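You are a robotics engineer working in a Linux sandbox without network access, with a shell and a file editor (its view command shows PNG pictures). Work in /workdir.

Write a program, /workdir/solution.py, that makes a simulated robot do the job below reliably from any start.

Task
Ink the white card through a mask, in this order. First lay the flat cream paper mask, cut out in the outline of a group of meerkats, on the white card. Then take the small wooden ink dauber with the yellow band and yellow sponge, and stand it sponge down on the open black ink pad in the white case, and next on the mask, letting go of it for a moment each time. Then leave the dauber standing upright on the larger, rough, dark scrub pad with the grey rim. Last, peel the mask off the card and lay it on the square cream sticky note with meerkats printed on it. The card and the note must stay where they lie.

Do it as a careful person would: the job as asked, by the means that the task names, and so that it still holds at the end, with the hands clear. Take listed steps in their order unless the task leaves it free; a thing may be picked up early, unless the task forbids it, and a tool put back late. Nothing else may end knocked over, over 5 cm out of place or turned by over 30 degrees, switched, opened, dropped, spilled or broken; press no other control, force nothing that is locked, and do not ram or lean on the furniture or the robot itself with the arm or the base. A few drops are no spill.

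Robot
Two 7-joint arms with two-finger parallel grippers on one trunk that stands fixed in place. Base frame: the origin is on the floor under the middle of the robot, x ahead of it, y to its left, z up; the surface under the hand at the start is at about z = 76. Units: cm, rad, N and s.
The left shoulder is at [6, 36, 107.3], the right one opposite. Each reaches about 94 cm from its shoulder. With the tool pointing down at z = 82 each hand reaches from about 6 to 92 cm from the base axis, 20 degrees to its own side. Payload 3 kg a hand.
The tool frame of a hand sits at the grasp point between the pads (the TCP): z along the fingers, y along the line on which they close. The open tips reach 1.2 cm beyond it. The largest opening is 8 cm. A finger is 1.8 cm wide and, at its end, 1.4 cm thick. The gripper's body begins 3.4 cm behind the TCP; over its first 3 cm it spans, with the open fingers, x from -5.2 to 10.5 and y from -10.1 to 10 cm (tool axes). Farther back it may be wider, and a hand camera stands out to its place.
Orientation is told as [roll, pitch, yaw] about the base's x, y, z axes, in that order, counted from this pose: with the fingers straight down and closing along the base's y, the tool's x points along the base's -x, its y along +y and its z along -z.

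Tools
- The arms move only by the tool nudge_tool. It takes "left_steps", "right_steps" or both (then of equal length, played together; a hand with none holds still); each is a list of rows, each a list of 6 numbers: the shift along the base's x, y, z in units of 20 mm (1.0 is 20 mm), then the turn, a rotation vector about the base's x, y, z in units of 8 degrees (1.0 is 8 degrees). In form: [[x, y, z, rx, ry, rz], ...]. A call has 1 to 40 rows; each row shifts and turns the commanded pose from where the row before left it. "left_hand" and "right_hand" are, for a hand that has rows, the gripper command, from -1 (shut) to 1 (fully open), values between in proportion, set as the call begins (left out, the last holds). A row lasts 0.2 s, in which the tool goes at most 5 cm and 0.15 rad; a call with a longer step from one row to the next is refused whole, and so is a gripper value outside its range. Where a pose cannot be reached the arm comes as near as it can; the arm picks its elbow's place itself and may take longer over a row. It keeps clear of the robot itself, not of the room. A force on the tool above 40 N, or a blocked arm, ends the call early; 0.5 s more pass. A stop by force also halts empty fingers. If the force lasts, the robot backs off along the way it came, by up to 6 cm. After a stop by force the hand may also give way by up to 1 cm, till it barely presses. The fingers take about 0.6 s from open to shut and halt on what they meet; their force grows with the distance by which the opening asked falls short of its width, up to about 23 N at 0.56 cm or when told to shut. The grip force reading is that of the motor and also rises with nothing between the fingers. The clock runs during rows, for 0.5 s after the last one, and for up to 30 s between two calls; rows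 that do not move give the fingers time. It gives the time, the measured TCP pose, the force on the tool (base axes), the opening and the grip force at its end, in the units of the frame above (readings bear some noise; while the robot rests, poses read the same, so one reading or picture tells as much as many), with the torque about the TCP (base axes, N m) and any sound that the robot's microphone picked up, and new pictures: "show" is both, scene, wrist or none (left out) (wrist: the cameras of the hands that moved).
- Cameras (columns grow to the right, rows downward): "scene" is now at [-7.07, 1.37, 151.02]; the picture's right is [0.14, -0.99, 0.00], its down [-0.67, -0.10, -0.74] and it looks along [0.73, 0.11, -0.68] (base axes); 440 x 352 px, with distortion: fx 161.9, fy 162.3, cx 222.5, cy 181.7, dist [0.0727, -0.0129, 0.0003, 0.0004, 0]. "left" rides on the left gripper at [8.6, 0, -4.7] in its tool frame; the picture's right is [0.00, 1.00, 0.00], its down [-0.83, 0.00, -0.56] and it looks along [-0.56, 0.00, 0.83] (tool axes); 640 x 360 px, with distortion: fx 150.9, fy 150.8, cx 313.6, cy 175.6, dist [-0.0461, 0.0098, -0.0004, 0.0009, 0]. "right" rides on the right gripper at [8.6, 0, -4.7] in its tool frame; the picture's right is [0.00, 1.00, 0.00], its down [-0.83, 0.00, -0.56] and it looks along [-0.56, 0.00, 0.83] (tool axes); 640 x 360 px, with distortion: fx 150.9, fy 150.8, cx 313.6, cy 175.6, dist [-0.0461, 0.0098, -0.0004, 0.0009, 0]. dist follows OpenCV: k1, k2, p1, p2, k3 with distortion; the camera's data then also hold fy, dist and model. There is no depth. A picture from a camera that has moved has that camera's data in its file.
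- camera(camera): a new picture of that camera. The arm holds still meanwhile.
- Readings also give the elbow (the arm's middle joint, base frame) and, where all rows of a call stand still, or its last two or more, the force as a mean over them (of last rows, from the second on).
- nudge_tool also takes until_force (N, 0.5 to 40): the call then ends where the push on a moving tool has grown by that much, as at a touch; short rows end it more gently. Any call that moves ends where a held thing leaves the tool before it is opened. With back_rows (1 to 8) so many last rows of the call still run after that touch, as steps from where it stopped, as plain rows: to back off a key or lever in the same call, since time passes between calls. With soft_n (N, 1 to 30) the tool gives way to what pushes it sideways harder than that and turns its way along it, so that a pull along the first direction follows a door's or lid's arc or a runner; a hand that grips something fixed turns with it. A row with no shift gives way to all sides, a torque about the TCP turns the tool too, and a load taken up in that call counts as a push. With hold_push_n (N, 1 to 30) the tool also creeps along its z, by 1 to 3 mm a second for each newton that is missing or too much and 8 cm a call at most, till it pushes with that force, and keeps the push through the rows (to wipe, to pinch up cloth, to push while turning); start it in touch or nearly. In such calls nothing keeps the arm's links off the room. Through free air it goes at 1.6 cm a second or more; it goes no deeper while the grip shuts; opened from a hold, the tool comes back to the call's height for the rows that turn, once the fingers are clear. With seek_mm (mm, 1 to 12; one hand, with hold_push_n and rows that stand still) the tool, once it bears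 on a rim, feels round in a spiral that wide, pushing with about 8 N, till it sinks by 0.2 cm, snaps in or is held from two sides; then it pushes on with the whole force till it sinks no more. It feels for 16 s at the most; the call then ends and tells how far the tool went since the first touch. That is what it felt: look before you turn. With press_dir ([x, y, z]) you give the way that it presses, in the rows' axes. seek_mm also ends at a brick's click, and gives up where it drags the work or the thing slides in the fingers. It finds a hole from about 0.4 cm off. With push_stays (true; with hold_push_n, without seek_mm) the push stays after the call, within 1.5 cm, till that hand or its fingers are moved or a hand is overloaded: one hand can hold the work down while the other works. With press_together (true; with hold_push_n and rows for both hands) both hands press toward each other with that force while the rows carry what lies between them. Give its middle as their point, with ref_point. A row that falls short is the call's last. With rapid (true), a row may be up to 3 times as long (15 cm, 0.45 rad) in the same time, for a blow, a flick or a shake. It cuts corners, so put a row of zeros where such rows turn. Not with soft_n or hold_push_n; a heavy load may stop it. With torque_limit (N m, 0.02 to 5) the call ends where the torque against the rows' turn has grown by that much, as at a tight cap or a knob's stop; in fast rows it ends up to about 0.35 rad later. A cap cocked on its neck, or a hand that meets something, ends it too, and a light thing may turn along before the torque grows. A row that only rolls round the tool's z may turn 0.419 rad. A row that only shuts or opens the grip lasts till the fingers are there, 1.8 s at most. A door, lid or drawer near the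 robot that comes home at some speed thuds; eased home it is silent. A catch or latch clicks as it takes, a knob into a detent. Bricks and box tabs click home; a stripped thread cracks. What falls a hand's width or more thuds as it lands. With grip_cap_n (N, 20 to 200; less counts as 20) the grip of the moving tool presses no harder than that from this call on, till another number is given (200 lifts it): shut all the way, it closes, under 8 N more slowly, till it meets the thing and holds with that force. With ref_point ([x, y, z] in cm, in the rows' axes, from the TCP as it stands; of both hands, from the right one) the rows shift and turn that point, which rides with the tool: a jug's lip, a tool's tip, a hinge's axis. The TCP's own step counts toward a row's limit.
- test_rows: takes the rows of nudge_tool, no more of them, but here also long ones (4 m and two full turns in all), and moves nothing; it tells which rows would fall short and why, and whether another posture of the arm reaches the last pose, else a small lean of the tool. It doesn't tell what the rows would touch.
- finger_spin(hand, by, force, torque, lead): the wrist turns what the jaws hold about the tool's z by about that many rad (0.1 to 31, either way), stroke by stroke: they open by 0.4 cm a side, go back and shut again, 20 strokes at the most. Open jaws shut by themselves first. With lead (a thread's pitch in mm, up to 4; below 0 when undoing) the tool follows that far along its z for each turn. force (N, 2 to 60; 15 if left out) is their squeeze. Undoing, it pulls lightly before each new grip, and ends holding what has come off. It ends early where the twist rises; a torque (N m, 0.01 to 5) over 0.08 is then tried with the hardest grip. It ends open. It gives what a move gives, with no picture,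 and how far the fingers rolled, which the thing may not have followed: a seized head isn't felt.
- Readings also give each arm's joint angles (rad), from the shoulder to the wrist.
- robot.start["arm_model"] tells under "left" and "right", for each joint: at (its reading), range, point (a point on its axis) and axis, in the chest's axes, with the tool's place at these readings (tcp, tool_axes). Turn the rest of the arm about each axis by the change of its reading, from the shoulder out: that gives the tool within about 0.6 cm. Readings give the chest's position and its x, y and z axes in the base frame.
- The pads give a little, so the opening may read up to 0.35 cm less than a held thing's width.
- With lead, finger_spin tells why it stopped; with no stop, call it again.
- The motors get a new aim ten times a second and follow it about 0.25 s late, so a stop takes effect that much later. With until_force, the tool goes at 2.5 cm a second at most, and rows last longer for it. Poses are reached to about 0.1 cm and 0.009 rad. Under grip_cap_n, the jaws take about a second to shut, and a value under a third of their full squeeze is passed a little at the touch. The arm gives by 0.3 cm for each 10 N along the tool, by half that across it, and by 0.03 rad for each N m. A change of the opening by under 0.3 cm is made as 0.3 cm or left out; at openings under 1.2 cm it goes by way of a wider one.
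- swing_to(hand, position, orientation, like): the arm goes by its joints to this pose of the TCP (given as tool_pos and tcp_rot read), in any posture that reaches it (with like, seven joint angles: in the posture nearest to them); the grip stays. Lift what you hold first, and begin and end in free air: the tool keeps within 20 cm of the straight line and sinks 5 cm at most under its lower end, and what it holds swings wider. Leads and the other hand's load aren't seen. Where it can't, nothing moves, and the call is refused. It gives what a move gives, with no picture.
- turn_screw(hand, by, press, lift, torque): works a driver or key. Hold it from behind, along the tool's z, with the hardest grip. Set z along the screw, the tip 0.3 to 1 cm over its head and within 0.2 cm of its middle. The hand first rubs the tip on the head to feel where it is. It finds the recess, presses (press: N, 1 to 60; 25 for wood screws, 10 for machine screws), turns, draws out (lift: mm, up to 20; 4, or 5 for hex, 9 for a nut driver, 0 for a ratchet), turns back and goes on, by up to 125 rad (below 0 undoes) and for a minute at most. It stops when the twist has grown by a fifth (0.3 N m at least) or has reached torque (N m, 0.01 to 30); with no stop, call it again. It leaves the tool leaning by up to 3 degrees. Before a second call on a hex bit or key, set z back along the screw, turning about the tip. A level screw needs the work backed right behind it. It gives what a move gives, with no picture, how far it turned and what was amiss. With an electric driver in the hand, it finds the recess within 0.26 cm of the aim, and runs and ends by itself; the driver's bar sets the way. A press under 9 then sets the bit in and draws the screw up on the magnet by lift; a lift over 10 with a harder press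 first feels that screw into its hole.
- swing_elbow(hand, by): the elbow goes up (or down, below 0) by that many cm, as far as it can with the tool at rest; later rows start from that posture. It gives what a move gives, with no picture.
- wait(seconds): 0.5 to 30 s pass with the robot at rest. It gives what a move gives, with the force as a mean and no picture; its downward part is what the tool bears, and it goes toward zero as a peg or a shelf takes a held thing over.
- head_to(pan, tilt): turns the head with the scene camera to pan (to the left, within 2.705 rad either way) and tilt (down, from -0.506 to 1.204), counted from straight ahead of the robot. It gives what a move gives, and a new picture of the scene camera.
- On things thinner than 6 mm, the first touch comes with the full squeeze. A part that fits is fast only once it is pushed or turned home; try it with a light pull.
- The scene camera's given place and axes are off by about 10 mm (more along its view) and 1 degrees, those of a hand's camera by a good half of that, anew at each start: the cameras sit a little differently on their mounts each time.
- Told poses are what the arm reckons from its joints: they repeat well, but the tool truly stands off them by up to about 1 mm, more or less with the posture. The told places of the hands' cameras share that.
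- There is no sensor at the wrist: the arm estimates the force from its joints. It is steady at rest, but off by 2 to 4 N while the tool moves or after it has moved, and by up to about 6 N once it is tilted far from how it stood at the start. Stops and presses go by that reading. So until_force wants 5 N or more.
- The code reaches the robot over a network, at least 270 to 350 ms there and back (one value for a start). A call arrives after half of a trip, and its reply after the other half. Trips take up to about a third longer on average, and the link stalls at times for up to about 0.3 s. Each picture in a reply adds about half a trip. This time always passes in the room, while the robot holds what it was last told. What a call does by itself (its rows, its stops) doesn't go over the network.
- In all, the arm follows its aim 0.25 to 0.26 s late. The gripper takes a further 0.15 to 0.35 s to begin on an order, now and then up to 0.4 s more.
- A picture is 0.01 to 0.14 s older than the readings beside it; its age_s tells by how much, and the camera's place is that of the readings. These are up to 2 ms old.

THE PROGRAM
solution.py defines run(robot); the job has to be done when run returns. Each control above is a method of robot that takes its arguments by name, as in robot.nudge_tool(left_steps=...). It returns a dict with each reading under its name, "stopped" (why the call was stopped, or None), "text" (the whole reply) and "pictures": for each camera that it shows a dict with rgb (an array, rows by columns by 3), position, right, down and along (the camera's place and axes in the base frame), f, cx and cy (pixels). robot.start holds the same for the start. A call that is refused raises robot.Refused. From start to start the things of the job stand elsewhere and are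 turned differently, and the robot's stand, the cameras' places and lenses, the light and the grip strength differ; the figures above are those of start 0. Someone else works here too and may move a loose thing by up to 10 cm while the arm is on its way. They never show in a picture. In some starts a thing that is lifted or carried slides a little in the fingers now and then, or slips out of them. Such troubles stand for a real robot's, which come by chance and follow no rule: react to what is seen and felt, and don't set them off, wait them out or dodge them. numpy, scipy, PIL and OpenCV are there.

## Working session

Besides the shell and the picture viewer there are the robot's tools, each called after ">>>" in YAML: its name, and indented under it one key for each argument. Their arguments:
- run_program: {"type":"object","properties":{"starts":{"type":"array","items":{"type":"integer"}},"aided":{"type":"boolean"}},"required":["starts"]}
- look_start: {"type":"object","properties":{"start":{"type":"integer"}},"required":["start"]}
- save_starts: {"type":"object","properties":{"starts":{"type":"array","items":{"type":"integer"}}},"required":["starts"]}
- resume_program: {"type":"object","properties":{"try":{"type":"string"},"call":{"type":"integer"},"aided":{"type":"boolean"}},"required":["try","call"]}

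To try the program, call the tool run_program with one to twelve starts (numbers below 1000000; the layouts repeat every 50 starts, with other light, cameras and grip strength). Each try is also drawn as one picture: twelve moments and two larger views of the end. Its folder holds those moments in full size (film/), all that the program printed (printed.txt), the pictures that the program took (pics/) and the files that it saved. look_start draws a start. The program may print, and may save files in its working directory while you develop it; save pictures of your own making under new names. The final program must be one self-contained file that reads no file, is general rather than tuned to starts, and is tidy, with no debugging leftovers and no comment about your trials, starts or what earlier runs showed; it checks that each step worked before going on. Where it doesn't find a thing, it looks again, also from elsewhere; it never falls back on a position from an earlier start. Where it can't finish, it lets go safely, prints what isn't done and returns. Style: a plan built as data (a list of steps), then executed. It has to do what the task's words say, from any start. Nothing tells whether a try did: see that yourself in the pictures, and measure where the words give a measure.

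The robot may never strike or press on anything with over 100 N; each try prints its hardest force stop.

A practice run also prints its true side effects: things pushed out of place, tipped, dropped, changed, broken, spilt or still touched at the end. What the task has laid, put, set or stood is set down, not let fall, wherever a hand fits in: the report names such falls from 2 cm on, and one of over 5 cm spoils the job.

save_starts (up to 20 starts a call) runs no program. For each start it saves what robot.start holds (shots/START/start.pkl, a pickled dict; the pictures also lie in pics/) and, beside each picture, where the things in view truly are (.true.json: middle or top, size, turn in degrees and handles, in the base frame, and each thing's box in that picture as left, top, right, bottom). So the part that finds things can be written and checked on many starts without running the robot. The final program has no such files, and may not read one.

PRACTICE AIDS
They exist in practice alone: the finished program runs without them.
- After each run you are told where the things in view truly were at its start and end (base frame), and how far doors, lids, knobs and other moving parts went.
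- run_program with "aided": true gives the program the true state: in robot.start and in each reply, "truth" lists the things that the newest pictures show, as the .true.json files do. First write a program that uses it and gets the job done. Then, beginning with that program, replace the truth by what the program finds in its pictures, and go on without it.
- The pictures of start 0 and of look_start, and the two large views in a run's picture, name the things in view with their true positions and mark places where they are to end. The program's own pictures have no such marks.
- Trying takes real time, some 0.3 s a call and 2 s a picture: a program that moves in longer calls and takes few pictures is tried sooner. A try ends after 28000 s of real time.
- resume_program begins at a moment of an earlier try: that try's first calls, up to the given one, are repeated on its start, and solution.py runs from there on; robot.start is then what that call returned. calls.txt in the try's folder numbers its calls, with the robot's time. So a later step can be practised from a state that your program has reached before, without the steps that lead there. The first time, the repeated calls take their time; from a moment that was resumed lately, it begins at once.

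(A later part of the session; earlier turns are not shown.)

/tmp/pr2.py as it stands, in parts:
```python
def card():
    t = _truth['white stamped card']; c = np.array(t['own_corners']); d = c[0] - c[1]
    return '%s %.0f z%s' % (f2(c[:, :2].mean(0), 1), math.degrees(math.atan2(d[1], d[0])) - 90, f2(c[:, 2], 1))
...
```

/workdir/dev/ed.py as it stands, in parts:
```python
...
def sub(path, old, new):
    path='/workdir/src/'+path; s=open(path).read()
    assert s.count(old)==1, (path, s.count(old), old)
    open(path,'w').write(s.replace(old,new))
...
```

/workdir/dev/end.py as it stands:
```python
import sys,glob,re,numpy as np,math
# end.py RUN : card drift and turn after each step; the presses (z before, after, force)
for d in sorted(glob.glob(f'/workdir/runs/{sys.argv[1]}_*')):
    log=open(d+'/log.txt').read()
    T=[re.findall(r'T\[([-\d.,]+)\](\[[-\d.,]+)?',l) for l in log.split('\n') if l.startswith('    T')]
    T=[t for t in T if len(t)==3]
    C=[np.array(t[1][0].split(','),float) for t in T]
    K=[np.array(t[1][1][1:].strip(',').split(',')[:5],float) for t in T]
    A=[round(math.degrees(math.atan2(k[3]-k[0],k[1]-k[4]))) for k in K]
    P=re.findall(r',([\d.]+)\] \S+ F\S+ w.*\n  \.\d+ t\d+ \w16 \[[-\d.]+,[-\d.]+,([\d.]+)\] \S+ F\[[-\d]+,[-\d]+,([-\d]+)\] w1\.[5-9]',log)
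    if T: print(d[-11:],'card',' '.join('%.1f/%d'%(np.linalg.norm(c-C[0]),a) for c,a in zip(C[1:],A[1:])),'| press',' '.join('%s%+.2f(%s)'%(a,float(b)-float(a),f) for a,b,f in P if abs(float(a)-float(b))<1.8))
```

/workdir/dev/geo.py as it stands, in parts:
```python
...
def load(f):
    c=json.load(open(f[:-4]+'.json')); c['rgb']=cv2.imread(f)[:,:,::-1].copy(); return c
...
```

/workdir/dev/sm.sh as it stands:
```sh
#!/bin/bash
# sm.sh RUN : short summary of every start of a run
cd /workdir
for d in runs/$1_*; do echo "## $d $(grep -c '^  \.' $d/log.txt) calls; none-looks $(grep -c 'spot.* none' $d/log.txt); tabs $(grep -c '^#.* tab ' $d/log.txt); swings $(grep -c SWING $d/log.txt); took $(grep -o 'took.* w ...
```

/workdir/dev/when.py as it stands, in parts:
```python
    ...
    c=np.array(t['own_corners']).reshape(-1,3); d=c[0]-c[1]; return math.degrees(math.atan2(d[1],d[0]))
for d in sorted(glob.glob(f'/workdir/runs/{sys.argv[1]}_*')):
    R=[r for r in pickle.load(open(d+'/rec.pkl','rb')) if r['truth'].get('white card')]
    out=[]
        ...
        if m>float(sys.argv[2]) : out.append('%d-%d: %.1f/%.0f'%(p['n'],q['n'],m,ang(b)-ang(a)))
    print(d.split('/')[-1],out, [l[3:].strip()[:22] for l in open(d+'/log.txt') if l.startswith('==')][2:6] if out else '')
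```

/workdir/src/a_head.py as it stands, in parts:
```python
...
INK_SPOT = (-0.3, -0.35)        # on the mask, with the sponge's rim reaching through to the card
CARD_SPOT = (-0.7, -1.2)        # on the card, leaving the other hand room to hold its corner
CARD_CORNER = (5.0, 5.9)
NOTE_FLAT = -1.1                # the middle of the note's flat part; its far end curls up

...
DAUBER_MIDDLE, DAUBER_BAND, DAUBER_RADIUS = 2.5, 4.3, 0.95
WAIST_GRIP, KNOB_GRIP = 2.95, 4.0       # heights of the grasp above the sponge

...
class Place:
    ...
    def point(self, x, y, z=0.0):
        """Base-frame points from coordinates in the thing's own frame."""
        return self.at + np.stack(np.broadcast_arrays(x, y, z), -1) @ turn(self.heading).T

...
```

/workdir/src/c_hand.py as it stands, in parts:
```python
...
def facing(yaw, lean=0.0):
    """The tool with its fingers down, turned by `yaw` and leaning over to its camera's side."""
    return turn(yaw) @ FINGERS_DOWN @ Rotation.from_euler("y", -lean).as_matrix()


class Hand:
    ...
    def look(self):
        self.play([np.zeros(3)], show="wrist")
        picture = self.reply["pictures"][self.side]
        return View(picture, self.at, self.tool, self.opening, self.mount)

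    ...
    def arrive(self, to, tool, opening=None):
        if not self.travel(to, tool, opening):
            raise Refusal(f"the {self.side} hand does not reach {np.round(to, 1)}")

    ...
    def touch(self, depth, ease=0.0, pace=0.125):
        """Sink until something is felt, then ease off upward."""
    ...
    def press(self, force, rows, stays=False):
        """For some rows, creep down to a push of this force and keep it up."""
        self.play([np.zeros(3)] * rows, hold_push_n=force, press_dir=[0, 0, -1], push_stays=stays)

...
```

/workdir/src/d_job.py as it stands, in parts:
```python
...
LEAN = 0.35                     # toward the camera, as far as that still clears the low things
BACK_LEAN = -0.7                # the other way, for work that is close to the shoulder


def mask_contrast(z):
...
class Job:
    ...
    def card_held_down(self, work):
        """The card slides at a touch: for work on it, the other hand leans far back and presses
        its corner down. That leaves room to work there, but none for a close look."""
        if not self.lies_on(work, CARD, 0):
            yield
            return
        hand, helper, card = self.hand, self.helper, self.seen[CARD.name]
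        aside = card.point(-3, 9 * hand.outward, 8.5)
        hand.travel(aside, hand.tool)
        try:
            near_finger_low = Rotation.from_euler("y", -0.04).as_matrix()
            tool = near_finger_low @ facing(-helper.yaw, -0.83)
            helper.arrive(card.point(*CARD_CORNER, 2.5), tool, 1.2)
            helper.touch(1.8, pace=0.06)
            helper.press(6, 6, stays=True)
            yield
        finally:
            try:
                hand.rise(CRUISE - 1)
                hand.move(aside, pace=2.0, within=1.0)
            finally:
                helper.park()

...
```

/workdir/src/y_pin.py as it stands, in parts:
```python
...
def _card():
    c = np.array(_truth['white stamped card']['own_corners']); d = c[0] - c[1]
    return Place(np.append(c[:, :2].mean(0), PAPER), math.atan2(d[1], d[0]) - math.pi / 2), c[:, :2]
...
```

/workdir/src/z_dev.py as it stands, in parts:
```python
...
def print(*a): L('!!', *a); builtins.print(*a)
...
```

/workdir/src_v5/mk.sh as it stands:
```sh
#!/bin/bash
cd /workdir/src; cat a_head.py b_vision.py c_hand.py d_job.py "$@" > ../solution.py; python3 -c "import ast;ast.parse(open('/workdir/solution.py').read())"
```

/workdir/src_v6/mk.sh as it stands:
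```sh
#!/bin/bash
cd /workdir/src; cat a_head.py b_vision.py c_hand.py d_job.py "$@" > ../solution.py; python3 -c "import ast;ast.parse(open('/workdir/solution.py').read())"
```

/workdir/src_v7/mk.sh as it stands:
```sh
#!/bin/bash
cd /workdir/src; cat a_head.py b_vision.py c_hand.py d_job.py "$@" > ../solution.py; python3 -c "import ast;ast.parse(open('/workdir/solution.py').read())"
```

```bash
cd /workdir; cp -r src src_v8; cat > /tmp/e.py <<'EOF'
exec(open('/workdir/dev/ed.py').read())
sub(a,'''CARD_SPOT = (-0.7, -1.2)        # on the card, leaving the other hand room to hold its corner
CARD_CORNER = (5.0, 5.9)
''','''CARD_SPOT = (-0.7, -2.35)       # on the card, leaving the other hand room to hold its edge
CARD_EDGE = (0.0, 6.05)
''')
sub(a,'WAIST_GRIP, KNOB_GRIP = 2.95, 4.0 ','WAIST_GRIP, KNOB_GRIP = 2.85, 4.0 ')
sub(d,'''        its corner down. That leaves room to work there, but none for a close look."""''',
'''        its edge down with both fingers. That leaves room to work, but none for a close look."""''')
sub(d,'''            near_finger_low = Rotation.from_euler("y", -0.04).as_matrix()
            tool = near_finger_low @ facing(-helper.yaw, -0.83)
            helper.arrive(card.point(*CARD_CORNER, 2.5), tool, 1.2)
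            helper.touch(1.8, pace=0.06)
            helper.press(6, 6, stays=True)
''','''            tool = facing(card.heading - helper.yaw, HOLDING_LEAN)
            helper.arrive(card.point(*CARD_EDGE, 2.5), tool, 6.4)
            helper.touch(1.8, pace=0.06)
            helper.press(10, 8, stays=True)
''')
sub(d,'''BACK_LEAN = -0.7                # the other way, for work that is close to the shoulder
''','''BACK_LEAN = -0.7                # the other way, for work that is close to the shoulder
HOLDING_LEAN = -0.83            # and as far as the table allows, to keep clear of the other hand
''')
EOF
python3 /tmp/e.py; cd src; ./mk.sh z_dev.py; cat ../layouts.txt | head -60 | cut -c1-160
```

```text
0 L [59.36, 10.16, 108.76] R [53.77, -34.5, 100.87] [0.145, 0.744] [-0.01, -0.01, 107.28]
    flat meerkat mask [51.4, -10.0, 76.0]   [[50.0, -6.6, 76.0], [50.0, -13.4, 76.0], [53.9, -11.2, 76.0], [54.1, -10.1, 76.0]] 76.0
    white stamped card [65.9, -4.5, 76.3]   [[60.8, 1.9, 76.3], [60.8, -10.8, 76.3], [71.0, -10.8, 76.3], [71.0, 1.9, 76.3]] 76.3
    stamped sticky note [63.8, -19.3, 76.5]   [[60.0, -15.5, 76.3], [60.0, -23.1, 76.3], [67.6, -23.1, 76.8], [67.5, -15.5, 76.8]] 76.8
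    yellow ink dauber [63.8, -45.7, 78.5] -142.0 [2.1, 2.1, 5.0]  
    black ink pad [79.3, -26.2, 77.7] -84.0 [9.1, 10.4, 1.8]  
    stamp scrub pad [36.5, 32.1, 76.7] 49.0 [15.0, 10.5, 1.4]  
    grid paper pad [71.7, -12.1, 76.1] -90.0 [43.2, 27.9, 0.3]  
1 L [55.41, 28.88, 98.89] R [50.2, -16.21, 106.52] [0.147, 0.763] [0.01, 0.0, 107.32]
    flat meerkat mask [46.4, 5.0, 76.0]   [[45.0, 8.4, 76.0], [45.0, 1.6, 76.0], [48.9, 3.8, 76.0], [49.1, 4.9, 76.0]] 76.0
    white stamped card [60.9, 10.6, 76.3]   [[55.8, 16.9, 76.3], [55.8, 4.2, 76.3], [66.0, 4.2, 76.3], [66.0, 16.9, 76.3]] 76.3
    stamped sticky note [58.8, -4.3, 76.5]   [[55.0, -0.5, 76.3], [55.0, -8.1, 76.3], [62.6, -8.0, 76.8], [62.5, -0.4, 76.8]] 76.8
    yellow ink dauber [41.3, -25.2, 78.5] 128.0 [2.1, 2.1, 5.0]  
    black ink pad [74.3, -11.2, 77.7] -84.0 [9.1, 10.4, 1.8]  
    stamp scrub pad [50.7, 33.7, 76.7] 175.0 [15.0, 10.5, 1.4]  
    grid paper pad [66.7, 2.9, 76.1] -90.0 [43.2, 27.9, 0.3]  
2 L [64.83, 21.78, 103.53] R [56.3, -33.33, 104.57] [0.166, 0.984] [-0.01, 0.01, 107.31]
    flat meerkat mask [56.4, -5.0, 76.0]   [[55.0, -1.6, 76.0], [55.0, -8.4, 76.0], [58.9, -6.2, 76.0], [59.1, -5.1, 76.0]] 76.0
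    white stamped card [70.9, 0.6, 76.3]   [[65.8, 6.9, 76.3], [65.8, -5.8, 76.3], [76.0, -5.8, 76.3], [76.0, 6.9, 76.3]] 76.3
    stamped sticky note [68.8, -14.3, 76.5]   [[65.0, -10.5, 76.3], [65.0, -18.1, 76.3], [72.6, -18.0, 76.8], [72.5, -10.4, 76.8]] 76.8
    yellow ink dauber [59.1, -16.9, 78.5] -63.0 [2.1, 2.1, 5.0]  
    black ink pad [84.3, -21.2, 77.7] -84.0 [9.1, 10.4, 1.8]  
    stamp scrub pad [44.5, 29.2, 76.7] 24.0 [15.0, 10.5, 1.4]  
    grid paper pad MISSING
3 L [56.16, 20.26, 108.61] R [50.38, -20.01, 102.44] [0.056, 1.044] [0.01, -0.01, 107.3]
    flat meerkat mask [41.4, 0.0, 76.0]   [[40.0, 3.4, 76.0], [40.0, -3.4, 76.0], [43.9, -1.2, 76.0], [44.1, -0.1, 76.0]] 76.0
    white stamped card [55.9, 5.6, 76.3]   [[50.8, 11.9, 76.3], [50.8, -0.8, 76.3], [61.0, -0.8, 76.3], [61.0, 11.9, 76.3]] 76.3
    stamped sticky note [53.8, -9.3, 76.5]   [[50.0, -5.5, 76.3], [50.0, -13.1, 76.3], [57.6, -13.0, 76.8], [57.5, -5.4, 76.8]] 76.8
    yellow ink dauber [34.3, -23.3, 78.5] 70.0 [2.1, 2.1, 5.0]  
    black ink pad [69.3, -16.2, 77.7] -84.0 [9.1, 10.4, 1.8]  
    stamp scrub pad [30.8, 41.6, 76.7] -180.0 [15.0, 10.5, 1.4]  
    grid paper pad [61.7, -2.1, 76.1] -90.0 [43.2, 27.9, 0.3]  
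4 L [53.95, 18.02, 99.72] R [48.05, -34.14, 101.66] [0.157, 0.915] [-0.0, 0.01, 107.28]
    flat meerkat mask [41.4, -5.0, 76.0]   [[40.0, -1.6, 76.0], [40.0, -8.4, 76.0], [43.9, -6.2, 76.0], [44.1, -5.1, 76.0]] 76.0
    white stamped card [55.9, 0.6, 76.3]   [[50.8, 6.9, 76.3], [50.8, -5.8, 76.3], [61.0, -5.8, 76.3], [61.0, 6.9, 76.3]] 76.3
    stamped sticky note [53.8, -14.3, 76.5]   [[50.0, -10.5, 76.3], [50.0, -18.1, 76.3], [57.6, -18.0, 76.8], [57.5, -10.4, 76.8]] 76.8
    yellow ink dauber [39.5, -25.3, 78.5] 15.0 [2.1, 2.1, 5.0]  
    black ink pad [69.3, -21.2, 77.7] -84.0 [9.1, 10.4, 1.8]  
    stamp scrub pad [28.7, 15.5, 76.7] 157.0 [15.0, 10.5, 1.4]  
    grid paper pad [61.7, -7.1, 76.1] -90.0 [43.2, 27.9, 0.3]  
5 L [61.0, 24.33, 101.64] R [55.57, -25.74, 108.34] [-0.059, 0.689] [0.0, -0.0, 107.29]
    flat meerkat mask [46.4, -5.0, 76.0]   [[45.0, -1.6, 76.0], [45.0, -8.4, 76.0], [48.9, -6.2, 76.0], [49.1, -5.1, 76.0]] 76.0
    white stamped card [60.9, 0.6, 76.3]   [[55.8, 6.9, 76.3], [55.8, -5.8, 76.3], [66.0, -5.8, 76.3], [66.0, 6.9, 76.3]] 76.3
    stamped sticky note [58.8, -14.3, 76.5]   [[55.0, -10.5, 76.3], [55.0, -18.1, 76.3], [62.6, -18.0, 76.8], [62.5, -10.4, 76.8]] 76.8
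    yellow ink dauber [50.5, -23.4, 78.5] 106.0 [2.1, 2.1, 5.0]  
    black ink pad [74.3, -21.2, 77.7] -84.0 [9.1, 10.4, 1.8]  
    stamp scrub pad [59.7, 24.1, 76.7] -19.0 [15.0, 10.5, 1.4]  
    grid paper pad [66.7, -7.1, 76.1] -90.0 [43.2, 27.9, 0.3]  
6 L [49.3, 27.48, 101.42] R [63.87, -25.74, 99.01] [0.162, 0.97] [-0.01, 0.01, 107.3]
    flat meerkat mask [41.4, 0.0, 76.0]   [[40.0, 3.4, 76.0], [40.0, -3.4, 76.0], [43.9, -1.2, 76.0], [44.1, -0.1, 76.0]] 76.0
    white stamped card [55.9, 5.6, 76.3]   [[50.8, 11.9, 76.3], [50.8, -0.8, 76.3], [61.0, -0.8, 76.3], [61.0, 11.9, 76.3]] 76.3
    stamped sticky note [53.8, -9.3, 76.5]   [[50.0, -5.5, 76.3], [50.0, -13.1, 76.3], [57.6, -13.0, 76.8], [57.5, -5.4, 76.8]] 76.8
    yellow ink dauber [33.5, 6.6, 78.5] -94.0 [2.1, 2.1, 5.0]  
    black ink pad [69.3, -16.2, 77.7] -84.0 [9.1, 10.4, 1.8]  
    stamp scrub pad [43.1, 42.2, 76.7] -157.0 [15.0, 10.5, 1.4]  
    grid paper pad [61.7, -2.1, 76.1] -90.0 [43.2, 27.9, 0.3]  
7 L [60.46, 23.05, 107.06] R [59.07, -37.38, 98.8] [0.11, 1.023] [-0.01, 0.01, 107.29]
    flat meerkat mask [41.4, 0.0, 76.0]   [[40.0, 3.4, 76.0], [40.0, -3.4, 76.0], [43.9, -1.2, 76.0], [44.1, -0.1, 76.0]] 76.0
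    white stamped card [55.9, 5.6, 76.3]   [[50.8, 11.9, 76.3], [50.8, -0.8, 76.3], [61.0, -0.8, 76.3], [61.0, 11.9, 76.3]] 76.3
    stamped sticky note [53.8, -9.3, 76.5]   [[50.0, -5.5, 76.3], [50.0, -13.1, 76.3], [57.6, -13.0, 76.8], [57.5, -5.4, 76.8]] 76.8
```

>>> run_program:
  starts: [106,108,115,117,119,120]
  aided: true

```text
start 106: the program ran to its end; ended at 556 s after 274 calls; force stops 0; side effects: none; picture: runs/097_start106/film.png
truly, at the start (base frame, cm): flat meerkat mask middle [41.4, 0.0, 76.0], its own corners [[40.0, 3.4, 76.0], [40.0, -3.4, 76.0], [43.9, -1.2, 76.0], [44.1, -0.1, 76.0]], 100% lying open; white stamped card middle [55.9, 5.6, 76.3], its own corners [[50.8, 11.9, 76.3], [50.8, -0.8, 76.3], [61.0, -0.8, 76.3], [61.0, 11.9, 76.3]], 100% lying open; yellow ink dauber middle [33.5, 6.6, 78.5], turned -94.0 degrees; black ink pad middle [69.3, -16.2, 77.7], turned -84.0 degrees; stamp scrub pad middle [43.1, 42.2, 76.7], turned -157.0 degrees; stamped sticky note middle [53.8, -9.3, 76.5], its own corners [[50.0, -5.5, 76.3], [50.0, -13.1, 76.3], [57.6, -13.0, 76.8], [57.5, -5.4, 76.8]], 100% lying open; blue cap middle [71.0, 43.0, 77.6], turned -90.0 degrees; blue ink cube middle [71.0, 43.0, 76.8], turned -90.0 degrees; red cap middle [69.0, 50.0, 77.6], turned -90.0 degrees; red ink cube middle [69.0, 50.0, 76.8], turned -90.0 degrees; ink pad lid middle [69.3, -16.2, 76.7], turned -84.0 degrees; meerkat stamp middle [69.1, 9.4, 78.3], turned -87.0 degrees; large acrylic block middle [69.8, 8.9, 77.1], turned -86.0 degrees; grid paper pad middle [61.7, -2.1, 76.1], turned -90.0 degrees; disc magnet middle [54.0, 63.6, 77.4], turned -90.0 degrees; disc magnet middle [51.3, 63.6, 77.4], turned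 -90.0 degrees
truly, at the end (base frame, cm): flat meerkat mask middle [53.4, -9.5, 76.5], its own corners [[51.9, -6.2, 76.3], [52.3, -12.9, 76.3], [54.5, -10.5, 77.5], [54.5, -9.4, 77.4]], 100% lying open; white stamped card middle [56.1, 5.5, 76.3], its own corners [[51.0, 11.8, 76.3], [51.0, -0.9, 76.3], [61.2, -0.9, 76.3], [61.1, 11.8, 76.3]], 100% lying open; yellow ink dauber middle [43.2, 42.4, 79.9], turned -99.0 degrees; black ink pad middle [69.4, -16.2, 77.7], turned -84.0 degrees; stamp scrub pad middle [43.1, 42.2, 76.7], turned -157.0 degrees; stamped sticky note middle [53.9, -9.3, 76.3], its own corners [[50.0, -5.5, 76.3], [50.1, -13.1, 76.3], [57.6, -13.1, 76.3], [57.6, -5.5, 76.3]], 100% lying open; cream card middle [51.5, -46.0, 76.0], its own corners [[47.5, -41.0, 76.0], [48.1, -51.4, 76.0], [55.5, -51.0, 76.0], [54.9, -40.6, 76.0]], 100% lying open; lid of the red ink pad middle [64.7, -45.0, 77.7], turned to -0.0 degrees (shut 0.0, open 170.0); red ink pad middle [65.0, -45.0, 76.7], turned -90.0 degrees; blue card middle [51.0, -60.0, 76.0], its own corners [[47.7, -54.5, 76.0], [46.9, -65.0, 76.0], [54.3, -65.5, 76.0], [55.1, -55.0, 76.0]], 100% lying open; blue cap middle [71.0, 43.0, 77.6], turned -90.0 degrees; red cap middle [69.0, 50.0, 77.6], turned -90.0 degrees; blue ink cube middle [71.0, 43.0, 76.8], turned -90.0 degrees; red ink cube middle [69.0, 50.0, 76.8], turned -90.0 degrees; lid of the blue ink pad middle [64.7, -60.0, 77.7], turned to -0.0 degrees (shut 0.0, open 170.0); blue ink pad middle [65.0, -60.0, 76.7], turned -90.0 degrees
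truly, parts that move: lid of the red ink pad turns from 0 (shut) to 170 (open) degrees: -0 at the start, -0 to -0 on the way, -0 at the end; lid of the blue ink pad turns from 0 (shut) to 170 (open) degrees: -0 at the start, -0 to -0 on the way, -0 at the end

start 108: the program ran to its end; ended at 580 s after 298 calls; force stops 0; side effects: none; picture: runs/097_start108/film.png
truly, at the start (base frame, cm): flat meerkat mask middle [41.4, 0.0, 76.0], its own corners [[40.0, 3.4, 76.0], [40.0, -3.4, 76.0], [43.9, -1.2, 76.0], [44.1, -0.1, 76.0]], 100% lying open; white stamped card middle [55.9, 5.5, 76.3], its own corners [[50.8, 11.9, 76.3], [50.8, -0.8, 76.3], [61.0, -0.8, 76.3], [61.0, 11.9, 76.3]], 100% lying open; yellow ink dauber middle [31.1, -10.2, 78.5], turned -77.0 degrees; black ink pad middle [69.3, -16.2, 77.7], turned -84.0 degrees; stamp scrub pad middle [39.8, 38.3, 76.7], turned 17.0 degrees; stamped sticky note middle [53.8, -9.3, 76.5], its own corners [[50.0, -5.5, 76.3], [50.0, -13.1, 76.3], [57.6, -13.1, 76.8], [57.5, -5.5, 76.8]], 100% lying open; ink pad lid middle [69.3, -16.2, 76.7], turned -84.0 degrees; lid of the red ink pad middle [64.7, -45.0, 77.7], turned to -0.0 degrees (shut 0.0, open 170.0); red ink pad middle [65.0, -45.0, 76.7], turned -90.0 degrees; meerkat stamp middle [69.1, 9.4, 78.3], turned -87.0 degrees; cream card middle [51.5, -46.0, 76.0], its own corners [[47.5, -41.0, 76.0], [48.1, -51.4, 76.0], [55.5, -51.1, 76.0], [54.9, -40.6, 76.0]], 100% lying open; blue cap middle [71.0, 43.0, 77.6], turned -90.0 degrees; blue ink cube middle [71.0, 43.0, 76.8], turned -90.0 degrees; large acrylic block middle [69.8, 8.9, 77.1], turned -86.0 degrees; grid paper pad middle [61.7, -2.1, 76.1], turned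 -90.0 degrees; wooden sun stamp middle [82.5, -42.0, 77.2], turned -86.0 degrees
truly, at the end (base frame, cm): flat meerkat mask middle [53.5, -9.7, 76.5], its own corners [[52.0, -6.3, 76.3], [52.5, -13.1, 76.3], [54.7, -10.7, 77.6], [54.7, -9.6, 77.6]], 100% lying open; white stamped card middle [56.0, 5.5, 76.3], its own corners [[50.9, 11.8, 76.3], [50.9, -0.9, 76.3], [61.1, -0.9, 76.3], [61.1, 11.8, 76.3]], 100% lying open; yellow ink dauber middle [39.9, 38.6, 79.9], turned -81.0 degrees; black ink pad middle [69.3, -16.2, 77.7], turned -84.0 degrees; stamp scrub pad middle [39.8, 38.3, 76.7], turned 17.0 degrees; stamped sticky note middle [53.8, -9.3, 76.3], its own corners [[50.0, -5.5, 76.3], [50.1, -13.1, 76.3], [57.6, -13.1, 76.3], [57.5, -5.5, 76.3]], 100% lying open; cream card middle [51.5, -46.0, 76.0], its own corners [[47.5, -41.0, 76.0], [48.1, -51.4, 76.0], [55.5, -51.1, 76.0], [54.9, -40.6, 76.0]], 100% lying open; lid of the red ink pad middle [64.7, -45.0, 77.7], turned to -0.0 degrees (shut 0.0, open 170.0); red ink pad middle [65.0, -45.0, 76.7], turned -90.0 degrees; blue card middle [51.0, -60.0, 76.0], its own corners [[47.7, -54.5, 76.0], [46.9, -65.0, 76.0], [54.3, -65.5, 76.0], [55.0, -55.0, 76.0]], 100% lying open; blue cap middle [71.0, 43.0, 77.6], turned -90.0 degrees; red cap middle [69.0, 50.0, 77.6], turned -90.0 degrees; blue ink cube middle [71.0, 43.0, 76.8], turned -90.0 degrees; red ink cube middle [69.0, 50.0, 76.8], turned -90.0 degrees; lid of the blue ink pad middle [64.7, -60.0, 77.7], turned to -0.0 degrees (shut 0.0, open 170.0); blue ink pad middle [65.0, -60.0, 76.7], turned -90.0 degrees
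truly, parts that move: lid of the red ink pad turns from 0 (shut) to 170 (open) degrees: -0 at the start, -0 to -0 on the way, -0 at the end; lid of the blue ink pad turns from 0 (shut) to 170 (open) degrees: -0 at the start, -0 to -0 on the way, -0 at the end

start 115: the program ran to its end; ended at 568 s after 288 calls; force stops 0; side effects: none; picture: runs/097_start115/film.png
truly, at the start (base frame, cm): flat meerkat mask middle [41.4, -5.0, 76.0], its own corners [[40.0, -1.6, 76.0], [40.0, -8.4, 76.0], [43.9, -6.2, 76.0], [44.1, -5.1, 76.0]], 100% lying open; white stamped card middle [55.9, 0.5, 76.3], its own corners [[50.8, 6.9, 76.3], [50.8, -5.8, 76.3], [61.0, -5.8, 76.3], [61.0, 6.9, 76.3]], 100% lying open; yellow ink dauber middle [38.6, -39.5, 78.5], turned -46.0 degrees; black ink pad middle [69.3, -21.2, 77.7], turned -84.0 degrees; stamp scrub pad middle [44.2, 29.9, 76.7], turned 103.0 degrees; stamped sticky note middle [53.8, -14.3, 76.5], its own corners [[50.0, -10.5, 76.3], [50.0, -18.1, 76.3], [57.6, -18.1, 76.8], [57.5, -10.5, 76.8]], 100% lying open; meerkat stamp middle [69.1, 4.4, 78.3], turned -87.0 degrees; large acrylic block middle [69.8, 3.9, 77.1], turned -86.0 degrees; grid paper pad middle [61.7, -7.1, 76.1], turned -90.0 degrees; small acrylic block middle [87.0, 15.0, 76.8], turned -95.0 degrees; long acrylic block middle [88.0, 1.0, 76.8], turned -87.0 degrees; ink pad lid middle [69.3, -21.2, 76.7], turned -84.0 degrees; cream card middle [51.5, -51.0, 76.0], its own corners [[47.5, -46.0, 76.0], [48.1, -56.4, 76.0], [55.5, -56.1, 76.0], [54.9, -45.6, 76.0]], 100% lying open; blue cap middle [71.0, 38.0, 77.6], turned -90.0 degrees; blue ink cube middle [71.0, 38.0, 76.8], turned -90.0 degrees; lid of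 the red ink pad middle [64.7, -50.0, 77.7], turned to -0.0 degrees (shut 0.0, open 170.0)
truly, at the end (base frame, cm): flat meerkat mask middle [53.0, -14.4, 76.5], its own corners [[51.5, -11.1, 76.3], [51.9, -17.9, 76.3], [54.4, -15.5, 77.4], [54.4, -14.4, 77.4]], 100% lying open; white stamped card middle [56.0, 0.4, 76.3], its own corners [[50.9, 6.8, 76.3], [51.0, -5.9, 76.3], [61.1, -5.9, 76.3], [61.1, 6.8, 76.3]], 100% lying open; yellow ink dauber middle [44.1, 30.0, 79.9], turned -45.0 degrees; black ink pad middle [69.4, -21.1, 77.7], turned -84.0 degrees; stamp scrub pad middle [44.2, 29.9, 76.7], turned 103.0 degrees; stamped sticky note middle [53.8, -14.3, 76.3], its own corners [[50.0, -10.5, 76.3], [50.1, -18.1, 76.3], [57.6, -18.1, 76.3], [57.6, -10.5, 76.3]], 100% lying open; cream card middle [51.5, -51.0, 76.0], its own corners [[47.5, -46.0, 76.0], [48.1, -56.4, 76.0], [55.5, -56.1, 76.0], [54.9, -45.6, 76.0]], 100% lying open; disc magnet middle [51.3, 58.6, 77.4], turned -90.0 degrees; disc magnet middle [54.0, 58.6, 77.4], turned -90.0 degrees; lid of the red ink pad middle [64.7, -50.0, 77.7], turned to -0.0 degrees (shut 0.0, open 170.0); red ink pad middle [65.0, -50.0, 76.7], turned -90.0 degrees; red cap middle [69.0, 45.0, 77.6], turned -90.0 degrees; red ink cube middle [69.0, 45.0, 76.8], turned -90.0 degrees; blue cap middle [71.0, 38.0, 77.6], turned -90.0 degrees; blue ink cube middle [71.0, 38.0, 76.8], turned -90.0 degrees; blue card middle [51.0, -65.0, 76.0], its own corners [[47.7, -59.5, 76.0], [46.9, -70.0, 76.0], [54.3, -70.5, 76.0], [55.0, -60.0, 76.0]], 100% lying open
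truly, parts that move: lid of the red ink pad turns from 0 (shut) to 170 (open) degrees: -0 at the start, -0 to -0 on the way, -0 at the end; lid of the blue ink pad turns from 0 (shut) to 170 (open) degrees: -0 at the start, -0 to -0 on the way, -0 at the end

start 117: the program ran to its end; ended at 618 s after 298 calls; force stops 0; side effects: none; picture: runs/097_start117/film.png
truly, at the start (base frame, cm): flat meerkat mask middle [41.4, 5.0, 76.0], its own corners [[40.0, 8.4, 76.0], [40.0, 1.6, 76.0], [43.9, 3.8, 76.0], [44.1, 4.9, 76.0]], 100% lying open; white stamped card middle [55.9, 10.5, 76.3], its own corners [[50.8, 16.9, 76.3], [50.8, 4.2, 76.3], [61.0, 4.2, 76.3], [61.0, 16.9, 76.3]], 100% lying open; yellow ink dauber middle [29.0, -28.8, 78.5], turned 145.0 degrees; black ink pad middle [69.3, -11.2, 77.7], turned -84.0 degrees; stamp scrub pad middle [33.2, 36.9, 76.7], turned -49.0 degrees; stamped sticky note middle [53.8, -4.3, 76.5], its own corners [[50.0, -0.5, 76.3], [50.0, -8.1, 76.3], [57.6, -8.1, 76.8], [57.5, -0.5, 76.8]], 100% lying open; lid of the red ink pad middle [64.7, -40.0, 77.7], turned to -0.0 degrees (shut 0.0, open 170.0); red ink pad middle [65.0, -40.0, 76.7], turned -90.0 degrees; ink pad lid middle [69.3, -11.2, 76.7], turned -84.0 degrees; cream card middle [51.5, -41.0, 76.0], its own corners [[47.5, -36.0, 76.0], [48.1, -46.4, 76.0], [55.5, -46.1, 76.0], [54.9, -35.6, 76.0]], 100% lying open; wooden sun stamp middle [82.5, -37.0, 77.2], turned -86.0 degrees; meerkat stamp middle [69.1, 14.4, 78.3], turned -87.0 degrees; birthday cling stamp middle [87.5, -18.0, 76.2], turned -88.0 degrees; wooden tree stamp middle [82.5, -44.8, 77.2], turned -96.0 degrees; lid of the blue ink pad middle [64.7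, -55.0, 77.7], turned to -0.0 degrees (shut 0.0, open 170.0); grid paper pad middle [61.7, 2.9, 76.1], turned -90.0 degrees
truly, at the end (base frame, cm): flat meerkat mask middle [53.4, -4.4, 76.5], its own corners [[51.8, -1.1, 76.3], [52.3, -7.8, 76.3], [54.5, -5.4, 77.6], [54.4, -4.3, 77.4]], 100% lying open; white stamped card middle [56.0, 10.5, 76.3], its own corners [[51.0, 16.9, 76.3], [50.9, 4.2, 76.3], [61.1, 4.2, 76.3], [61.1, 16.9, 76.3]], 100% lying open; yellow ink dauber middle [33.2, 37.0, 79.9], turned -44.0 degrees; black ink pad middle [69.3, -11.2, 77.7], turned -84.0 degrees; stamp scrub pad middle [33.2, 36.9, 76.7], turned -49.0 degrees; stamped sticky note middle [53.8, -4.3, 76.3], its own corners [[50.0, -0.5, 76.3], [50.1, -8.1, 76.3], [57.6, -8.1, 76.3], [57.6, -0.5, 76.3]], 100% lying open; cream card middle [51.5, -41.0, 76.0], its own corners [[47.5, -36.0, 76.0], [48.1, -46.4, 76.0], [55.5, -46.1, 76.0], [54.9, -35.6, 76.0]], 100% lying open; blue card middle [51.0, -55.0, 76.0], its own corners [[47.7, -49.5, 76.0], [46.9, -60.0, 76.0], [54.3, -60.5, 76.0], [55.0, -50.0, 76.0]], 100% lying open; lid of the red ink pad middle [64.7, -40.0, 77.7], turned to -0.0 degrees (shut 0.0, open 170.0); red ink pad middle [65.0, -40.0, 76.7], turned -90.0 degrees; lid of the blue ink pad middle [64.7, -55.0, 77.7], turned to -0.0 degrees (shut 0.0, open 170.0); blue ink pad middle [65.0, -55.0, 76.7], turned -90.0 degrees; blue cap middle [71.0, 48.0, 77.6], turned -90.0 degrees; blue ink cube middle [71.0, 48.0, 76.8], turned -90.0 degrees; red cap middle [69.0, 55.0, 77.6], turned -90.0 degrees; red ink cube middle [69.0, 55.0, 76.8], turned -90.0 degrees
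truly, parts that move: lid of the red ink pad turns from 0 (shut) to 170 (open) degrees: -0 at the start, -0 to -0 on the way, -0 at the end; lid of the blue ink pad turns from 0 (shut) to 170 (open) degrees: -0 at the start, -0 to -0 on the way, -0 at the end

start 119: the program ran to its end; ended at 581 s after 298 calls; force stops 0; side effects: none; picture: runs/097_start119/film.png
truly, at the start (base frame, cm): flat meerkat mask middle [46.4, -5.0, 76.0], its own corners [[45.0, -1.6, 76.0], [45.0, -8.4, 76.0], [48.9, -6.2, 76.0], [49.1, -5.1, 76.0]], 100% lying open; white stamped card middle [60.9, 0.5, 76.3], its own corners [[55.8, 6.9, 76.3], [55.8, -5.8, 76.3], [66.0, -5.8, 76.3], [66.0, 6.9, 76.3]], 100% lying open; yellow ink dauber middle [45.9, -17.4, 78.5], turned 59.0 degrees; black ink pad middle [74.3, -21.2, 77.7], turned -84.0 degrees; stamp scrub pad middle [33.6, 31.1, 76.7], turned -99.0 degrees; stamped sticky note middle [58.8, -14.3, 76.5], its own corners [[55.0, -10.5, 76.3], [55.0, -18.1, 76.3], [62.6, -18.1, 76.8], [62.5, -10.5, 76.8]], 100% lying open; ink pad lid middle [74.3, -21.2, 76.7], turned -84.0 degrees; grid paper pad middle [66.7, -7.1, 76.1], turned -90.0 degrees; meerkat stamp middle [74.1, 4.4, 78.3], turned -87.0 degrees; large acrylic block middle [74.8, 3.9, 77.1], turned -86.0 degrees; cream card middle [56.5, -51.0, 76.0], its own corners [[52.5, -46.0, 76.0], [53.1, -56.4, 76.0], [60.5, -56.1, 76.0], [59.9, -45.6, 76.0]], 100% lying open; lid of the red ink pad middle [69.7, -50.0, 77.7], turned to -0.0 degrees (shut 0.0, open 170.0); red ink pad middle [70.0, -50.0, 76.7], turned -90.0 degrees; blue cap middle [76.0, 38.0, 77.6], turned -90.0 degrees; blue ink cube middle [76.0, 38.0, 76.8], turned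 -90.0 degrees; red cap middle [74.0, 45.0, 77.6], turned -90.0 degrees
truly, at the end (base frame, cm): flat meerkat mask middle [58.6, -14.4, 76.5], its own corners [[57.0, -11.1, 76.3], [57.6, -17.9, 76.3], [59.6, -15.5, 77.6], [59.6, -14.4, 77.5]], 100% lying open; white stamped card middle [61.1, 0.5, 76.3], its own corners [[56.0, 6.8, 76.3], [56.0, -5.9, 76.3], [66.2, -5.9, 76.3], [66.2, 6.8, 76.3]], 100% lying open; yellow ink dauber middle [33.6, 31.4, 79.9], turned -37.0 degrees; black ink pad middle [74.4, -21.2, 77.7], turned -84.0 degrees; stamp scrub pad middle [33.6, 31.1, 76.7], turned -99.0 degrees; stamped sticky note middle [58.8, -14.3, 76.3], its own corners [[55.0, -10.5, 76.3], [55.1, -18.1, 76.3], [62.6, -18.1, 76.3], [62.6, -10.5, 76.3]], 100% lying open; cream card middle [56.5, -51.0, 76.0], its own corners [[52.5, -46.0, 76.0], [53.1, -56.4, 76.0], [60.5, -56.1, 76.0], [59.9, -45.6, 76.0]], 100% lying open; lid of the red ink pad middle [69.7, -50.0, 77.7], turned to -0.0 degrees (shut 0.0, open 170.0); red ink pad middle [70.0, -50.0, 76.7], turned -90.0 degrees; blue card middle [56.0, -65.0, 76.0], its own corners [[52.7, -59.5, 76.0], [51.9, -70.0, 76.0], [59.3, -70.5, 76.0], [60.0, -60.0, 76.0]], 100% lying open; red cap middle [74.0, 45.0, 77.6], turned -90.0 degrees; red ink cube middle [74.0, 45.0, 76.8], turned -90.0 degrees; blue cap middle [76.0, 38.0, 77.6], turned -90.0 degrees; blue ink cube middle [76.0, 38.0, 76.8], turned -90.0 degrees; stamping press middle [65.5, 65.0, 77.3], turned -90.0 degrees; ink pad lid middle [74.3, -21.2, 76.7], turned -84.0 degrees
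truly, parts that move: lid of the red ink pad turns from 0 (shut) to 170 (open) degrees: -0 at the start, -0 to -0 on the way, -0 at the end; lid of the blue ink pad turns from 0 (shut) to 170 (open) degrees: -0 at the start, -0 to -0 on the way, -0 at the end

start 120: the program ran to its end; ended at 535 s after 272 calls; force stops 0; side effects: none; picture: runs/097_start120/film.png
truly, at the start (base frame, cm): flat meerkat mask middle [46.4, -5.0, 76.0], its own corners [[45.0, -1.6, 76.0], [45.0, -8.4, 76.0], [48.9, -6.2, 76.0], [49.1, -5.1, 76.0]], 100% lying open; white stamped card middle [60.9, 0.6, 76.3], its own corners [[55.8, 6.9, 76.3], [55.8, -5.8, 76.3], [66.0, -5.8, 76.3], [66.0, 6.9, 76.3]], 100% lying open; yellow ink dauber middle [37.3, -14.0, 78.5], turned -57.0 degrees; black ink pad middle [74.3, -21.2, 77.7], turned -84.0 degrees; stamp scrub pad middle [38.7, 15.6, 76.7], turned -66.0 degrees; stamped sticky note middle [58.8, -14.3, 76.5], its own corners [[55.0, -10.5, 76.3], [55.0, -18.1, 76.3], [62.6, -18.0, 76.8], [62.5, -10.4, 76.8]], 100% lying open; meerkat stamp middle [74.1, 4.4, 78.3], turned -87.0 degrees; large acrylic block middle [74.8, 3.9, 77.1], turned -86.0 degrees; blue cap middle [76.0, 38.0, 77.6], turned -90.0 degrees; blue ink cube middle [76.0, 38.0, 76.8], turned -90.0 degrees; grid paper pad middle [66.7, -7.1, 76.1], turned -90.0 degrees; ink pad lid middle [74.3, -21.2, 76.7], turned -84.0 degrees; red cap middle [74.0, 45.0, 77.6], turned -90.0 degrees; small acrylic block middle [92.0, 15.0, 76.8], turned -95.0 degrees; red ink cube middle [74.0, 45.0, 76.8], turned -90.0 degrees; lid of the red ink pad middle [69.7, -50.0, 77.7], turned to -0.0 degrees (shut 0.0, open 170.0)
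truly, at the end (base frame, cm): flat meerkat mask middle [58.1, -14.6, 76.5], its own corners [[56.5, -11.3, 76.3], [57.0, -18.0, 76.3], [59.5, -15.6, 77.3], [59.4, -14.5, 77.4]], 100% lying open; white stamped card middle [61.1, 0.5, 76.3], its own corners [[56.0, 6.8, 76.3], [56.0, -5.9, 76.3], [66.2, -5.8, 76.3], [66.2, 6.9, 76.3]], 100% lying open; yellow ink dauber middle [38.8, 15.8, 79.9], turned -63.0 degrees; black ink pad middle [74.4, -21.2, 77.7], turned -84.0 degrees; stamp scrub pad middle [38.7, 15.6, 76.7], turned -66.0 degrees; stamped sticky note middle [58.8, -14.3, 76.3], its own corners [[55.0, -10.5, 76.3], [55.1, -18.1, 76.3], [62.6, -18.1, 76.3], [62.6, -10.5, 76.3]], 100% lying open; cream card middle [56.5, -51.0, 76.0], its own corners [[52.5, -46.0, 76.0], [53.1, -56.4, 76.0], [60.5, -56.0, 76.0], [59.9, -45.6, 76.0]], 100% lying open; disc magnet middle [59.0, 58.6, 77.4], turned -90.0 degrees; lid of the red ink pad middle [69.7, -50.0, 77.7], turned to -0.0 degrees (shut 0.0, open 170.0); red ink pad middle [70.0, -50.0, 76.7], turned -90.0 degrees; blue card middle [56.0, -65.0, 76.0], its own corners [[52.7, -59.5, 76.0], [51.9, -70.0, 76.0], [59.3, -70.5, 76.0], [60.1, -60.0, 76.0]], 100% lying open; red cap middle [74.0, 45.0, 77.6], turned -90.0 degrees; red ink cube middle [74.0, 45.0, 76.8], turned -90.0 degrees; blue cap middle [76.0, 38.0, 77.6], turned -90.0 degrees; blue ink cube middle [76.0, 38.0, 76.8], turned -90.0 degrees; stamping press middle [65.5, 65.0, 77.3], turned -90.0 degrees
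truly, parts that move: lid of the red ink pad turns from 0 (shut) to 170 (open) degrees: -0 at the start, -0 to -0 on the way, -0 at the end; lid of the blue ink pad turns from 0 (shut) to 170 (open) degrees: -0 at the start, -0 to -0 on the way, -0 at the end
```

```bash
cd /workdir; dev/sm.sh 097; python3 dev/end.py 097
```

```text
## runs/097_start106 274 calls; none-looks 6; tabs 1; swings 0; took w0.11 w0.11 ; blot 0.61
## runs/097_start108 298 calls; none-looks 5; tabs 2; swings 0; took w0.10 w0.14 ; blot 0.57
## runs/097_start115 288 calls; none-looks 16; tabs 1; swings 0; took w0.07 w0.07 ; blot 0.67
## runs/097_start117 298 calls; none-looks 6; tabs 1; swings 8; took w0.07 w0.12 ; blot 0.75
## runs/097_start119 298 calls; none-looks 4; tabs 1; swings 6; took w0.10 w0.13 ; blot 0.64
## runs/097_start120 272 calls; none-looks 5; tabs 1; swings 0; took w0.08 w0.13 ; blot 0.70
97_start106 card 0.1/0 0.1/0 0.1/0 0.1/0 0.2/0 0.2/0 | press 
97_start108 card 0.1/0 0.1/0 0.1/0 0.1/0 0.1/0 0.1/0 | press 
97_start115 card 0.0/0 0.0/0 0.1/0 0.1/0 0.1/0 0.1/0 | press 
97_start117 card 0.1/0 0.1/0 0.1/0 0.1/0 0.1/0 0.1/0 | press 82.59-0.05(11) 81.41+0.00(12)
97_start119 card 0.1/0 0.1/0 0.2/0 0.2/0 0.2/0 0.2/0 | press 81.34+0.00(13)
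97_start120 card 0.1/0 0.1/0 0.2/0 0.2/0 0.2/0 0.2/0 | press 
```

View /workdir/runs/097_start117/film.png

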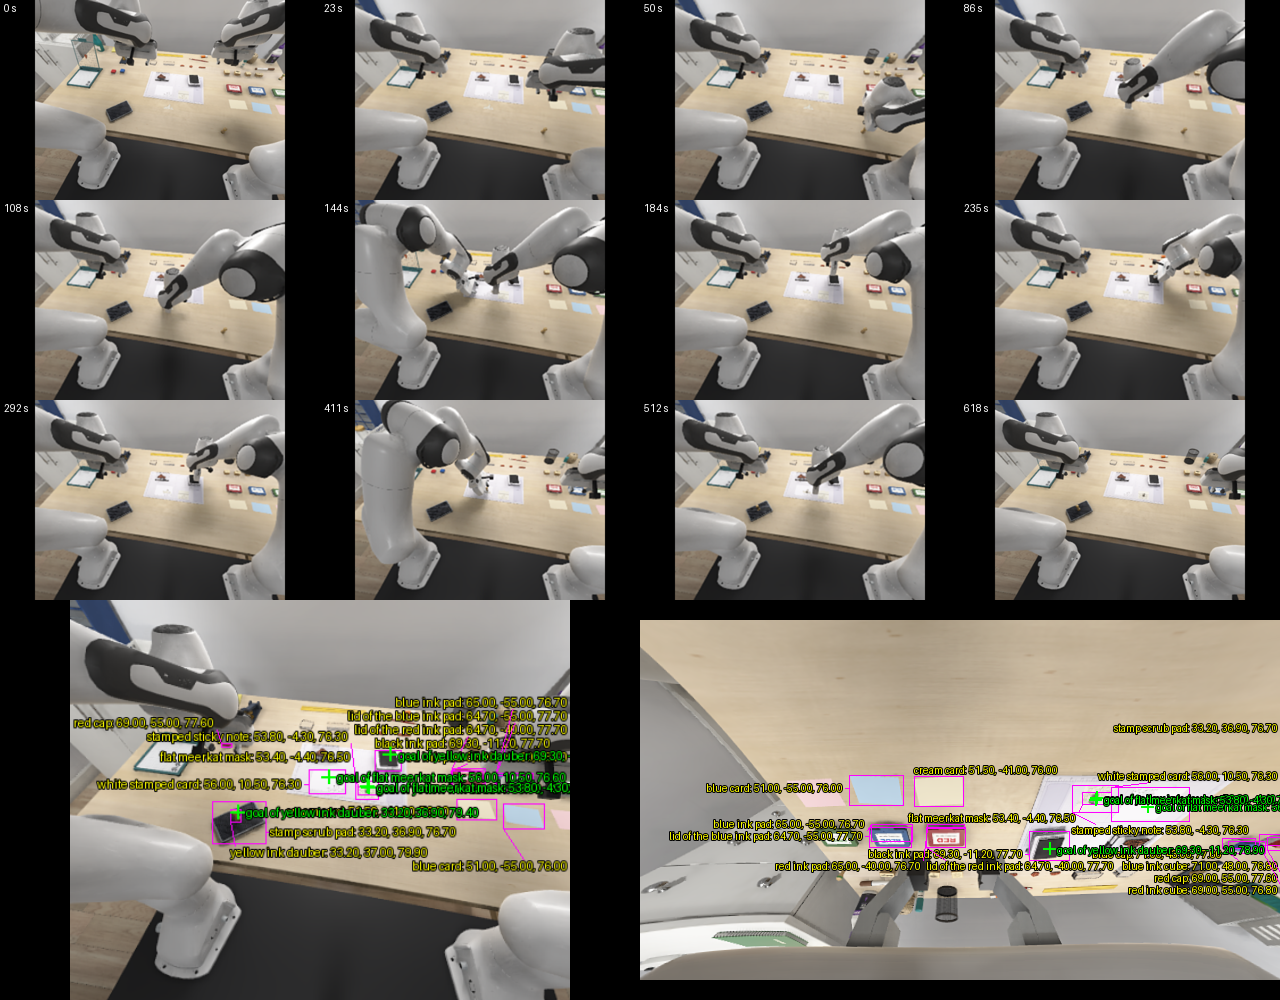

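```bash
cd /workdir; cat > dev/chk.py <<'EOF'
import sys,glob,re,pickle,math,numpy as np
# chk.py RUN : the task's measures after each step
def fr(t):
    c=np.array(t['own_corners']).reshape(-1,3); d=c[0]-c[1]; h=math.atan2(d[1],d[0])-math.pi/2
    return c,h
def own(p,o,h): 
    d=np.array(p)[...,:2]-o; return d@np.array([[math.cos(h),-math.sin(h)],[math.sin(h),math.cos(h)]])
for d in sorted(glob.glob(f'/workdir/runs/{sys.argv[1]}_*')):
    log=open(d+'/log.txt').read().split('\n')
    R=pickle.load(open(d+'/rec.pkl','rb'))
    marks=[int(l.split()[1]) for l in log if l.startswith('==')]+[10**6]
    def last(k): return [r for r in R if r['n']<=marks[k+1]][-1]['truth']
    out=[]
    try:
        c0,h0=fr(next(r['truth']['white card'] for r in R if r['truth']['white card']))
        n0,g0=fr(next(r['truth']['sticky note'] for r in R if r['truth']['sticky note']))
        t=last(3); c,h=fr(t['white card']); m,mh=fr(t['mask']); o=c[:,:2].mean(0)
        mo=m[:2,:2].mean(0)+1.4*np.array([math.cos(mh),math.sin(mh)])
        out.append('mask/card %s edge %.1f'%(np.round(own(mo,o,h),1),6.35-np.abs(own(m,o,h)[:,1]).max()))
        out.append('daub/mask %s t%s'%(np.round(own(t['dauber']['centre'],mo,mh),1),t['dauber']['tilt']))
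        t=last(6); c,h=fr(t['white card']); n,g=fr(t['sticky note']); m,mh=fr(t['mask'])
        out.append('card %.1f/%.0f note %.1f/%.0f'%(np.linalg.norm((c-c0)[:,:2].mean(0)),math.degrees(h-h0),np.linalg.norm((n-n0)[:,:2].mean(0)),math.degrees(g-g0)))
        out.append('mask/note %s edge %.1f'%(np.round(own(t['mask']['centre'],n[:,:2].mean(0),g),1),3.8-np.abs(own(m,n[:,:2].mean(0),g)).max()))
        out.append('scrub %.1f t%s'%(np.linalg.norm(np.subtract(t['dauber']['centre'],t['scrub pad']['centre'])[:2]),t['dauber']['tilt']))
    except Exception as e: out.append(repr(e))
    side=max((math.hypot(float(a),float(b)),int(n)) for l in log for n,a,b in re.findall(r'^  \.(\d+) .* F\[([-\d]+),([-\d]+),',l))
    print(d.split('start')[-1],' | '.join(out),'| side %.0f@%d'%side)
EOF
python3 dev/chk.py 097
```

```text
106 mask/card [-0.8 -2.5] edge 0.4 | daub/mask [-0.1 -0.6] t0 | card 0.2/0 note 0.1/1 | mask/note [-0.4 -0.2] edge 0.2 | scrub 0.2 t0 | side 6@86
108 mask/card [-0.6 -2.6] edge 0.3 | daub/mask [-0.3 -0.4] t0 | card 0.1/0 note 0.0/1 | mask/note [-0.3 -0.4] edge 0.0 | scrub 0.3 t0 | side 4@37
115 mask/card [-0.8 -2.4] edge 0.5 | daub/mask [-0.3 -0.2] t0 | card 0.2/0 note 0.1/1 | mask/note [-0.8 -0.1] edge 0.2 | scrub 0.1 t0 | side 3@266
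117 mask/card [-1.  -2.4] edge 0.5 | daub/mask [-0.2  0.1] t0 | card 0.1/-0 note 0.1/1 | mask/note [-0.4 -0.1] edge 0.3 | scrub 0.1 t0 | side 4@226
119 mask/card [-0.8 -2.3] edge 0.7 | daub/mask [-0.3  0. ] t0 | card 0.2/0 note 0.1/1 | mask/note [-0.2 -0.1] edge 0.2 | scrub 0.3 t0 | side 4@119
120 mask/card [-0.8 -2.6] edge 0.4 | daub/mask [-0.1 -0.7] t0 | card 0.2/0 note 0.1/1 | mask/note [-0.7 -0.3] edge 0.1 | scrub 0.2 t0 | side 3@191
```

```bash
cd /workdir; cat > /tmp/b.py <<'EOF'
import sys,glob,re,pickle,math,numpy as np
exec(open('/workdir/dev/chk.py').read().split('for d in sorted')[0])
A=[];B=[]
for d in sorted(glob.glob('/workdir/runs/0[789][0-9]_*')):
    try:
        log=open(d+'/log.txt').read().split('\n')
        marks=[int(l.split()[1]) for l in log if l.startswith('==')]+[10**6]
        if len(marks)!=8: continue
        R=pickle.load(open(d+'/rec.pkl','rb'))
        def last(k): return [r for r in R if r['n']<=marks[k+1]][-1]['truth']
        t=last(1); c,h=fr(t['white card']); m,mh=fr(t['mask'])
        a=[*own(m[:2].mean(0),c[:,:2].mean(0),h),math.degrees(mh-h)]
        t=last(6); n,g=fr(t['sticky note']); m,mh=fr(t['mask'])
        b=[*own(m[:2].mean(0),n[:,:2].mean(0),g),math.degrees(mh-g),m[:,2].max()-76.33]
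        A.append(a);B.append(b)
    except Exception as e: pass
A=np.array(A);B=np.array(B);np.set_printoptions(precision=2,suppress=True)
print(len(A));print(np.percentile(A[:,2],[0,10,50,90,100]));print(np.percentile(B,[0,10,50,90,100],axis=0))
EOF
python3 /tmp/b.py
```

```text
30
[-8.59 -1.29 -0.01  0.86  1.68]
[[-2.25 -0.42 -2.44  0.87]
 [-2.1  -0.28 -0.84  1.06]
 [-1.93 -0.17  2.19  1.17]
 [-1.55  0.11  3.51  1.27]
 [-1.48  0.22  4.29  1.37]]
```

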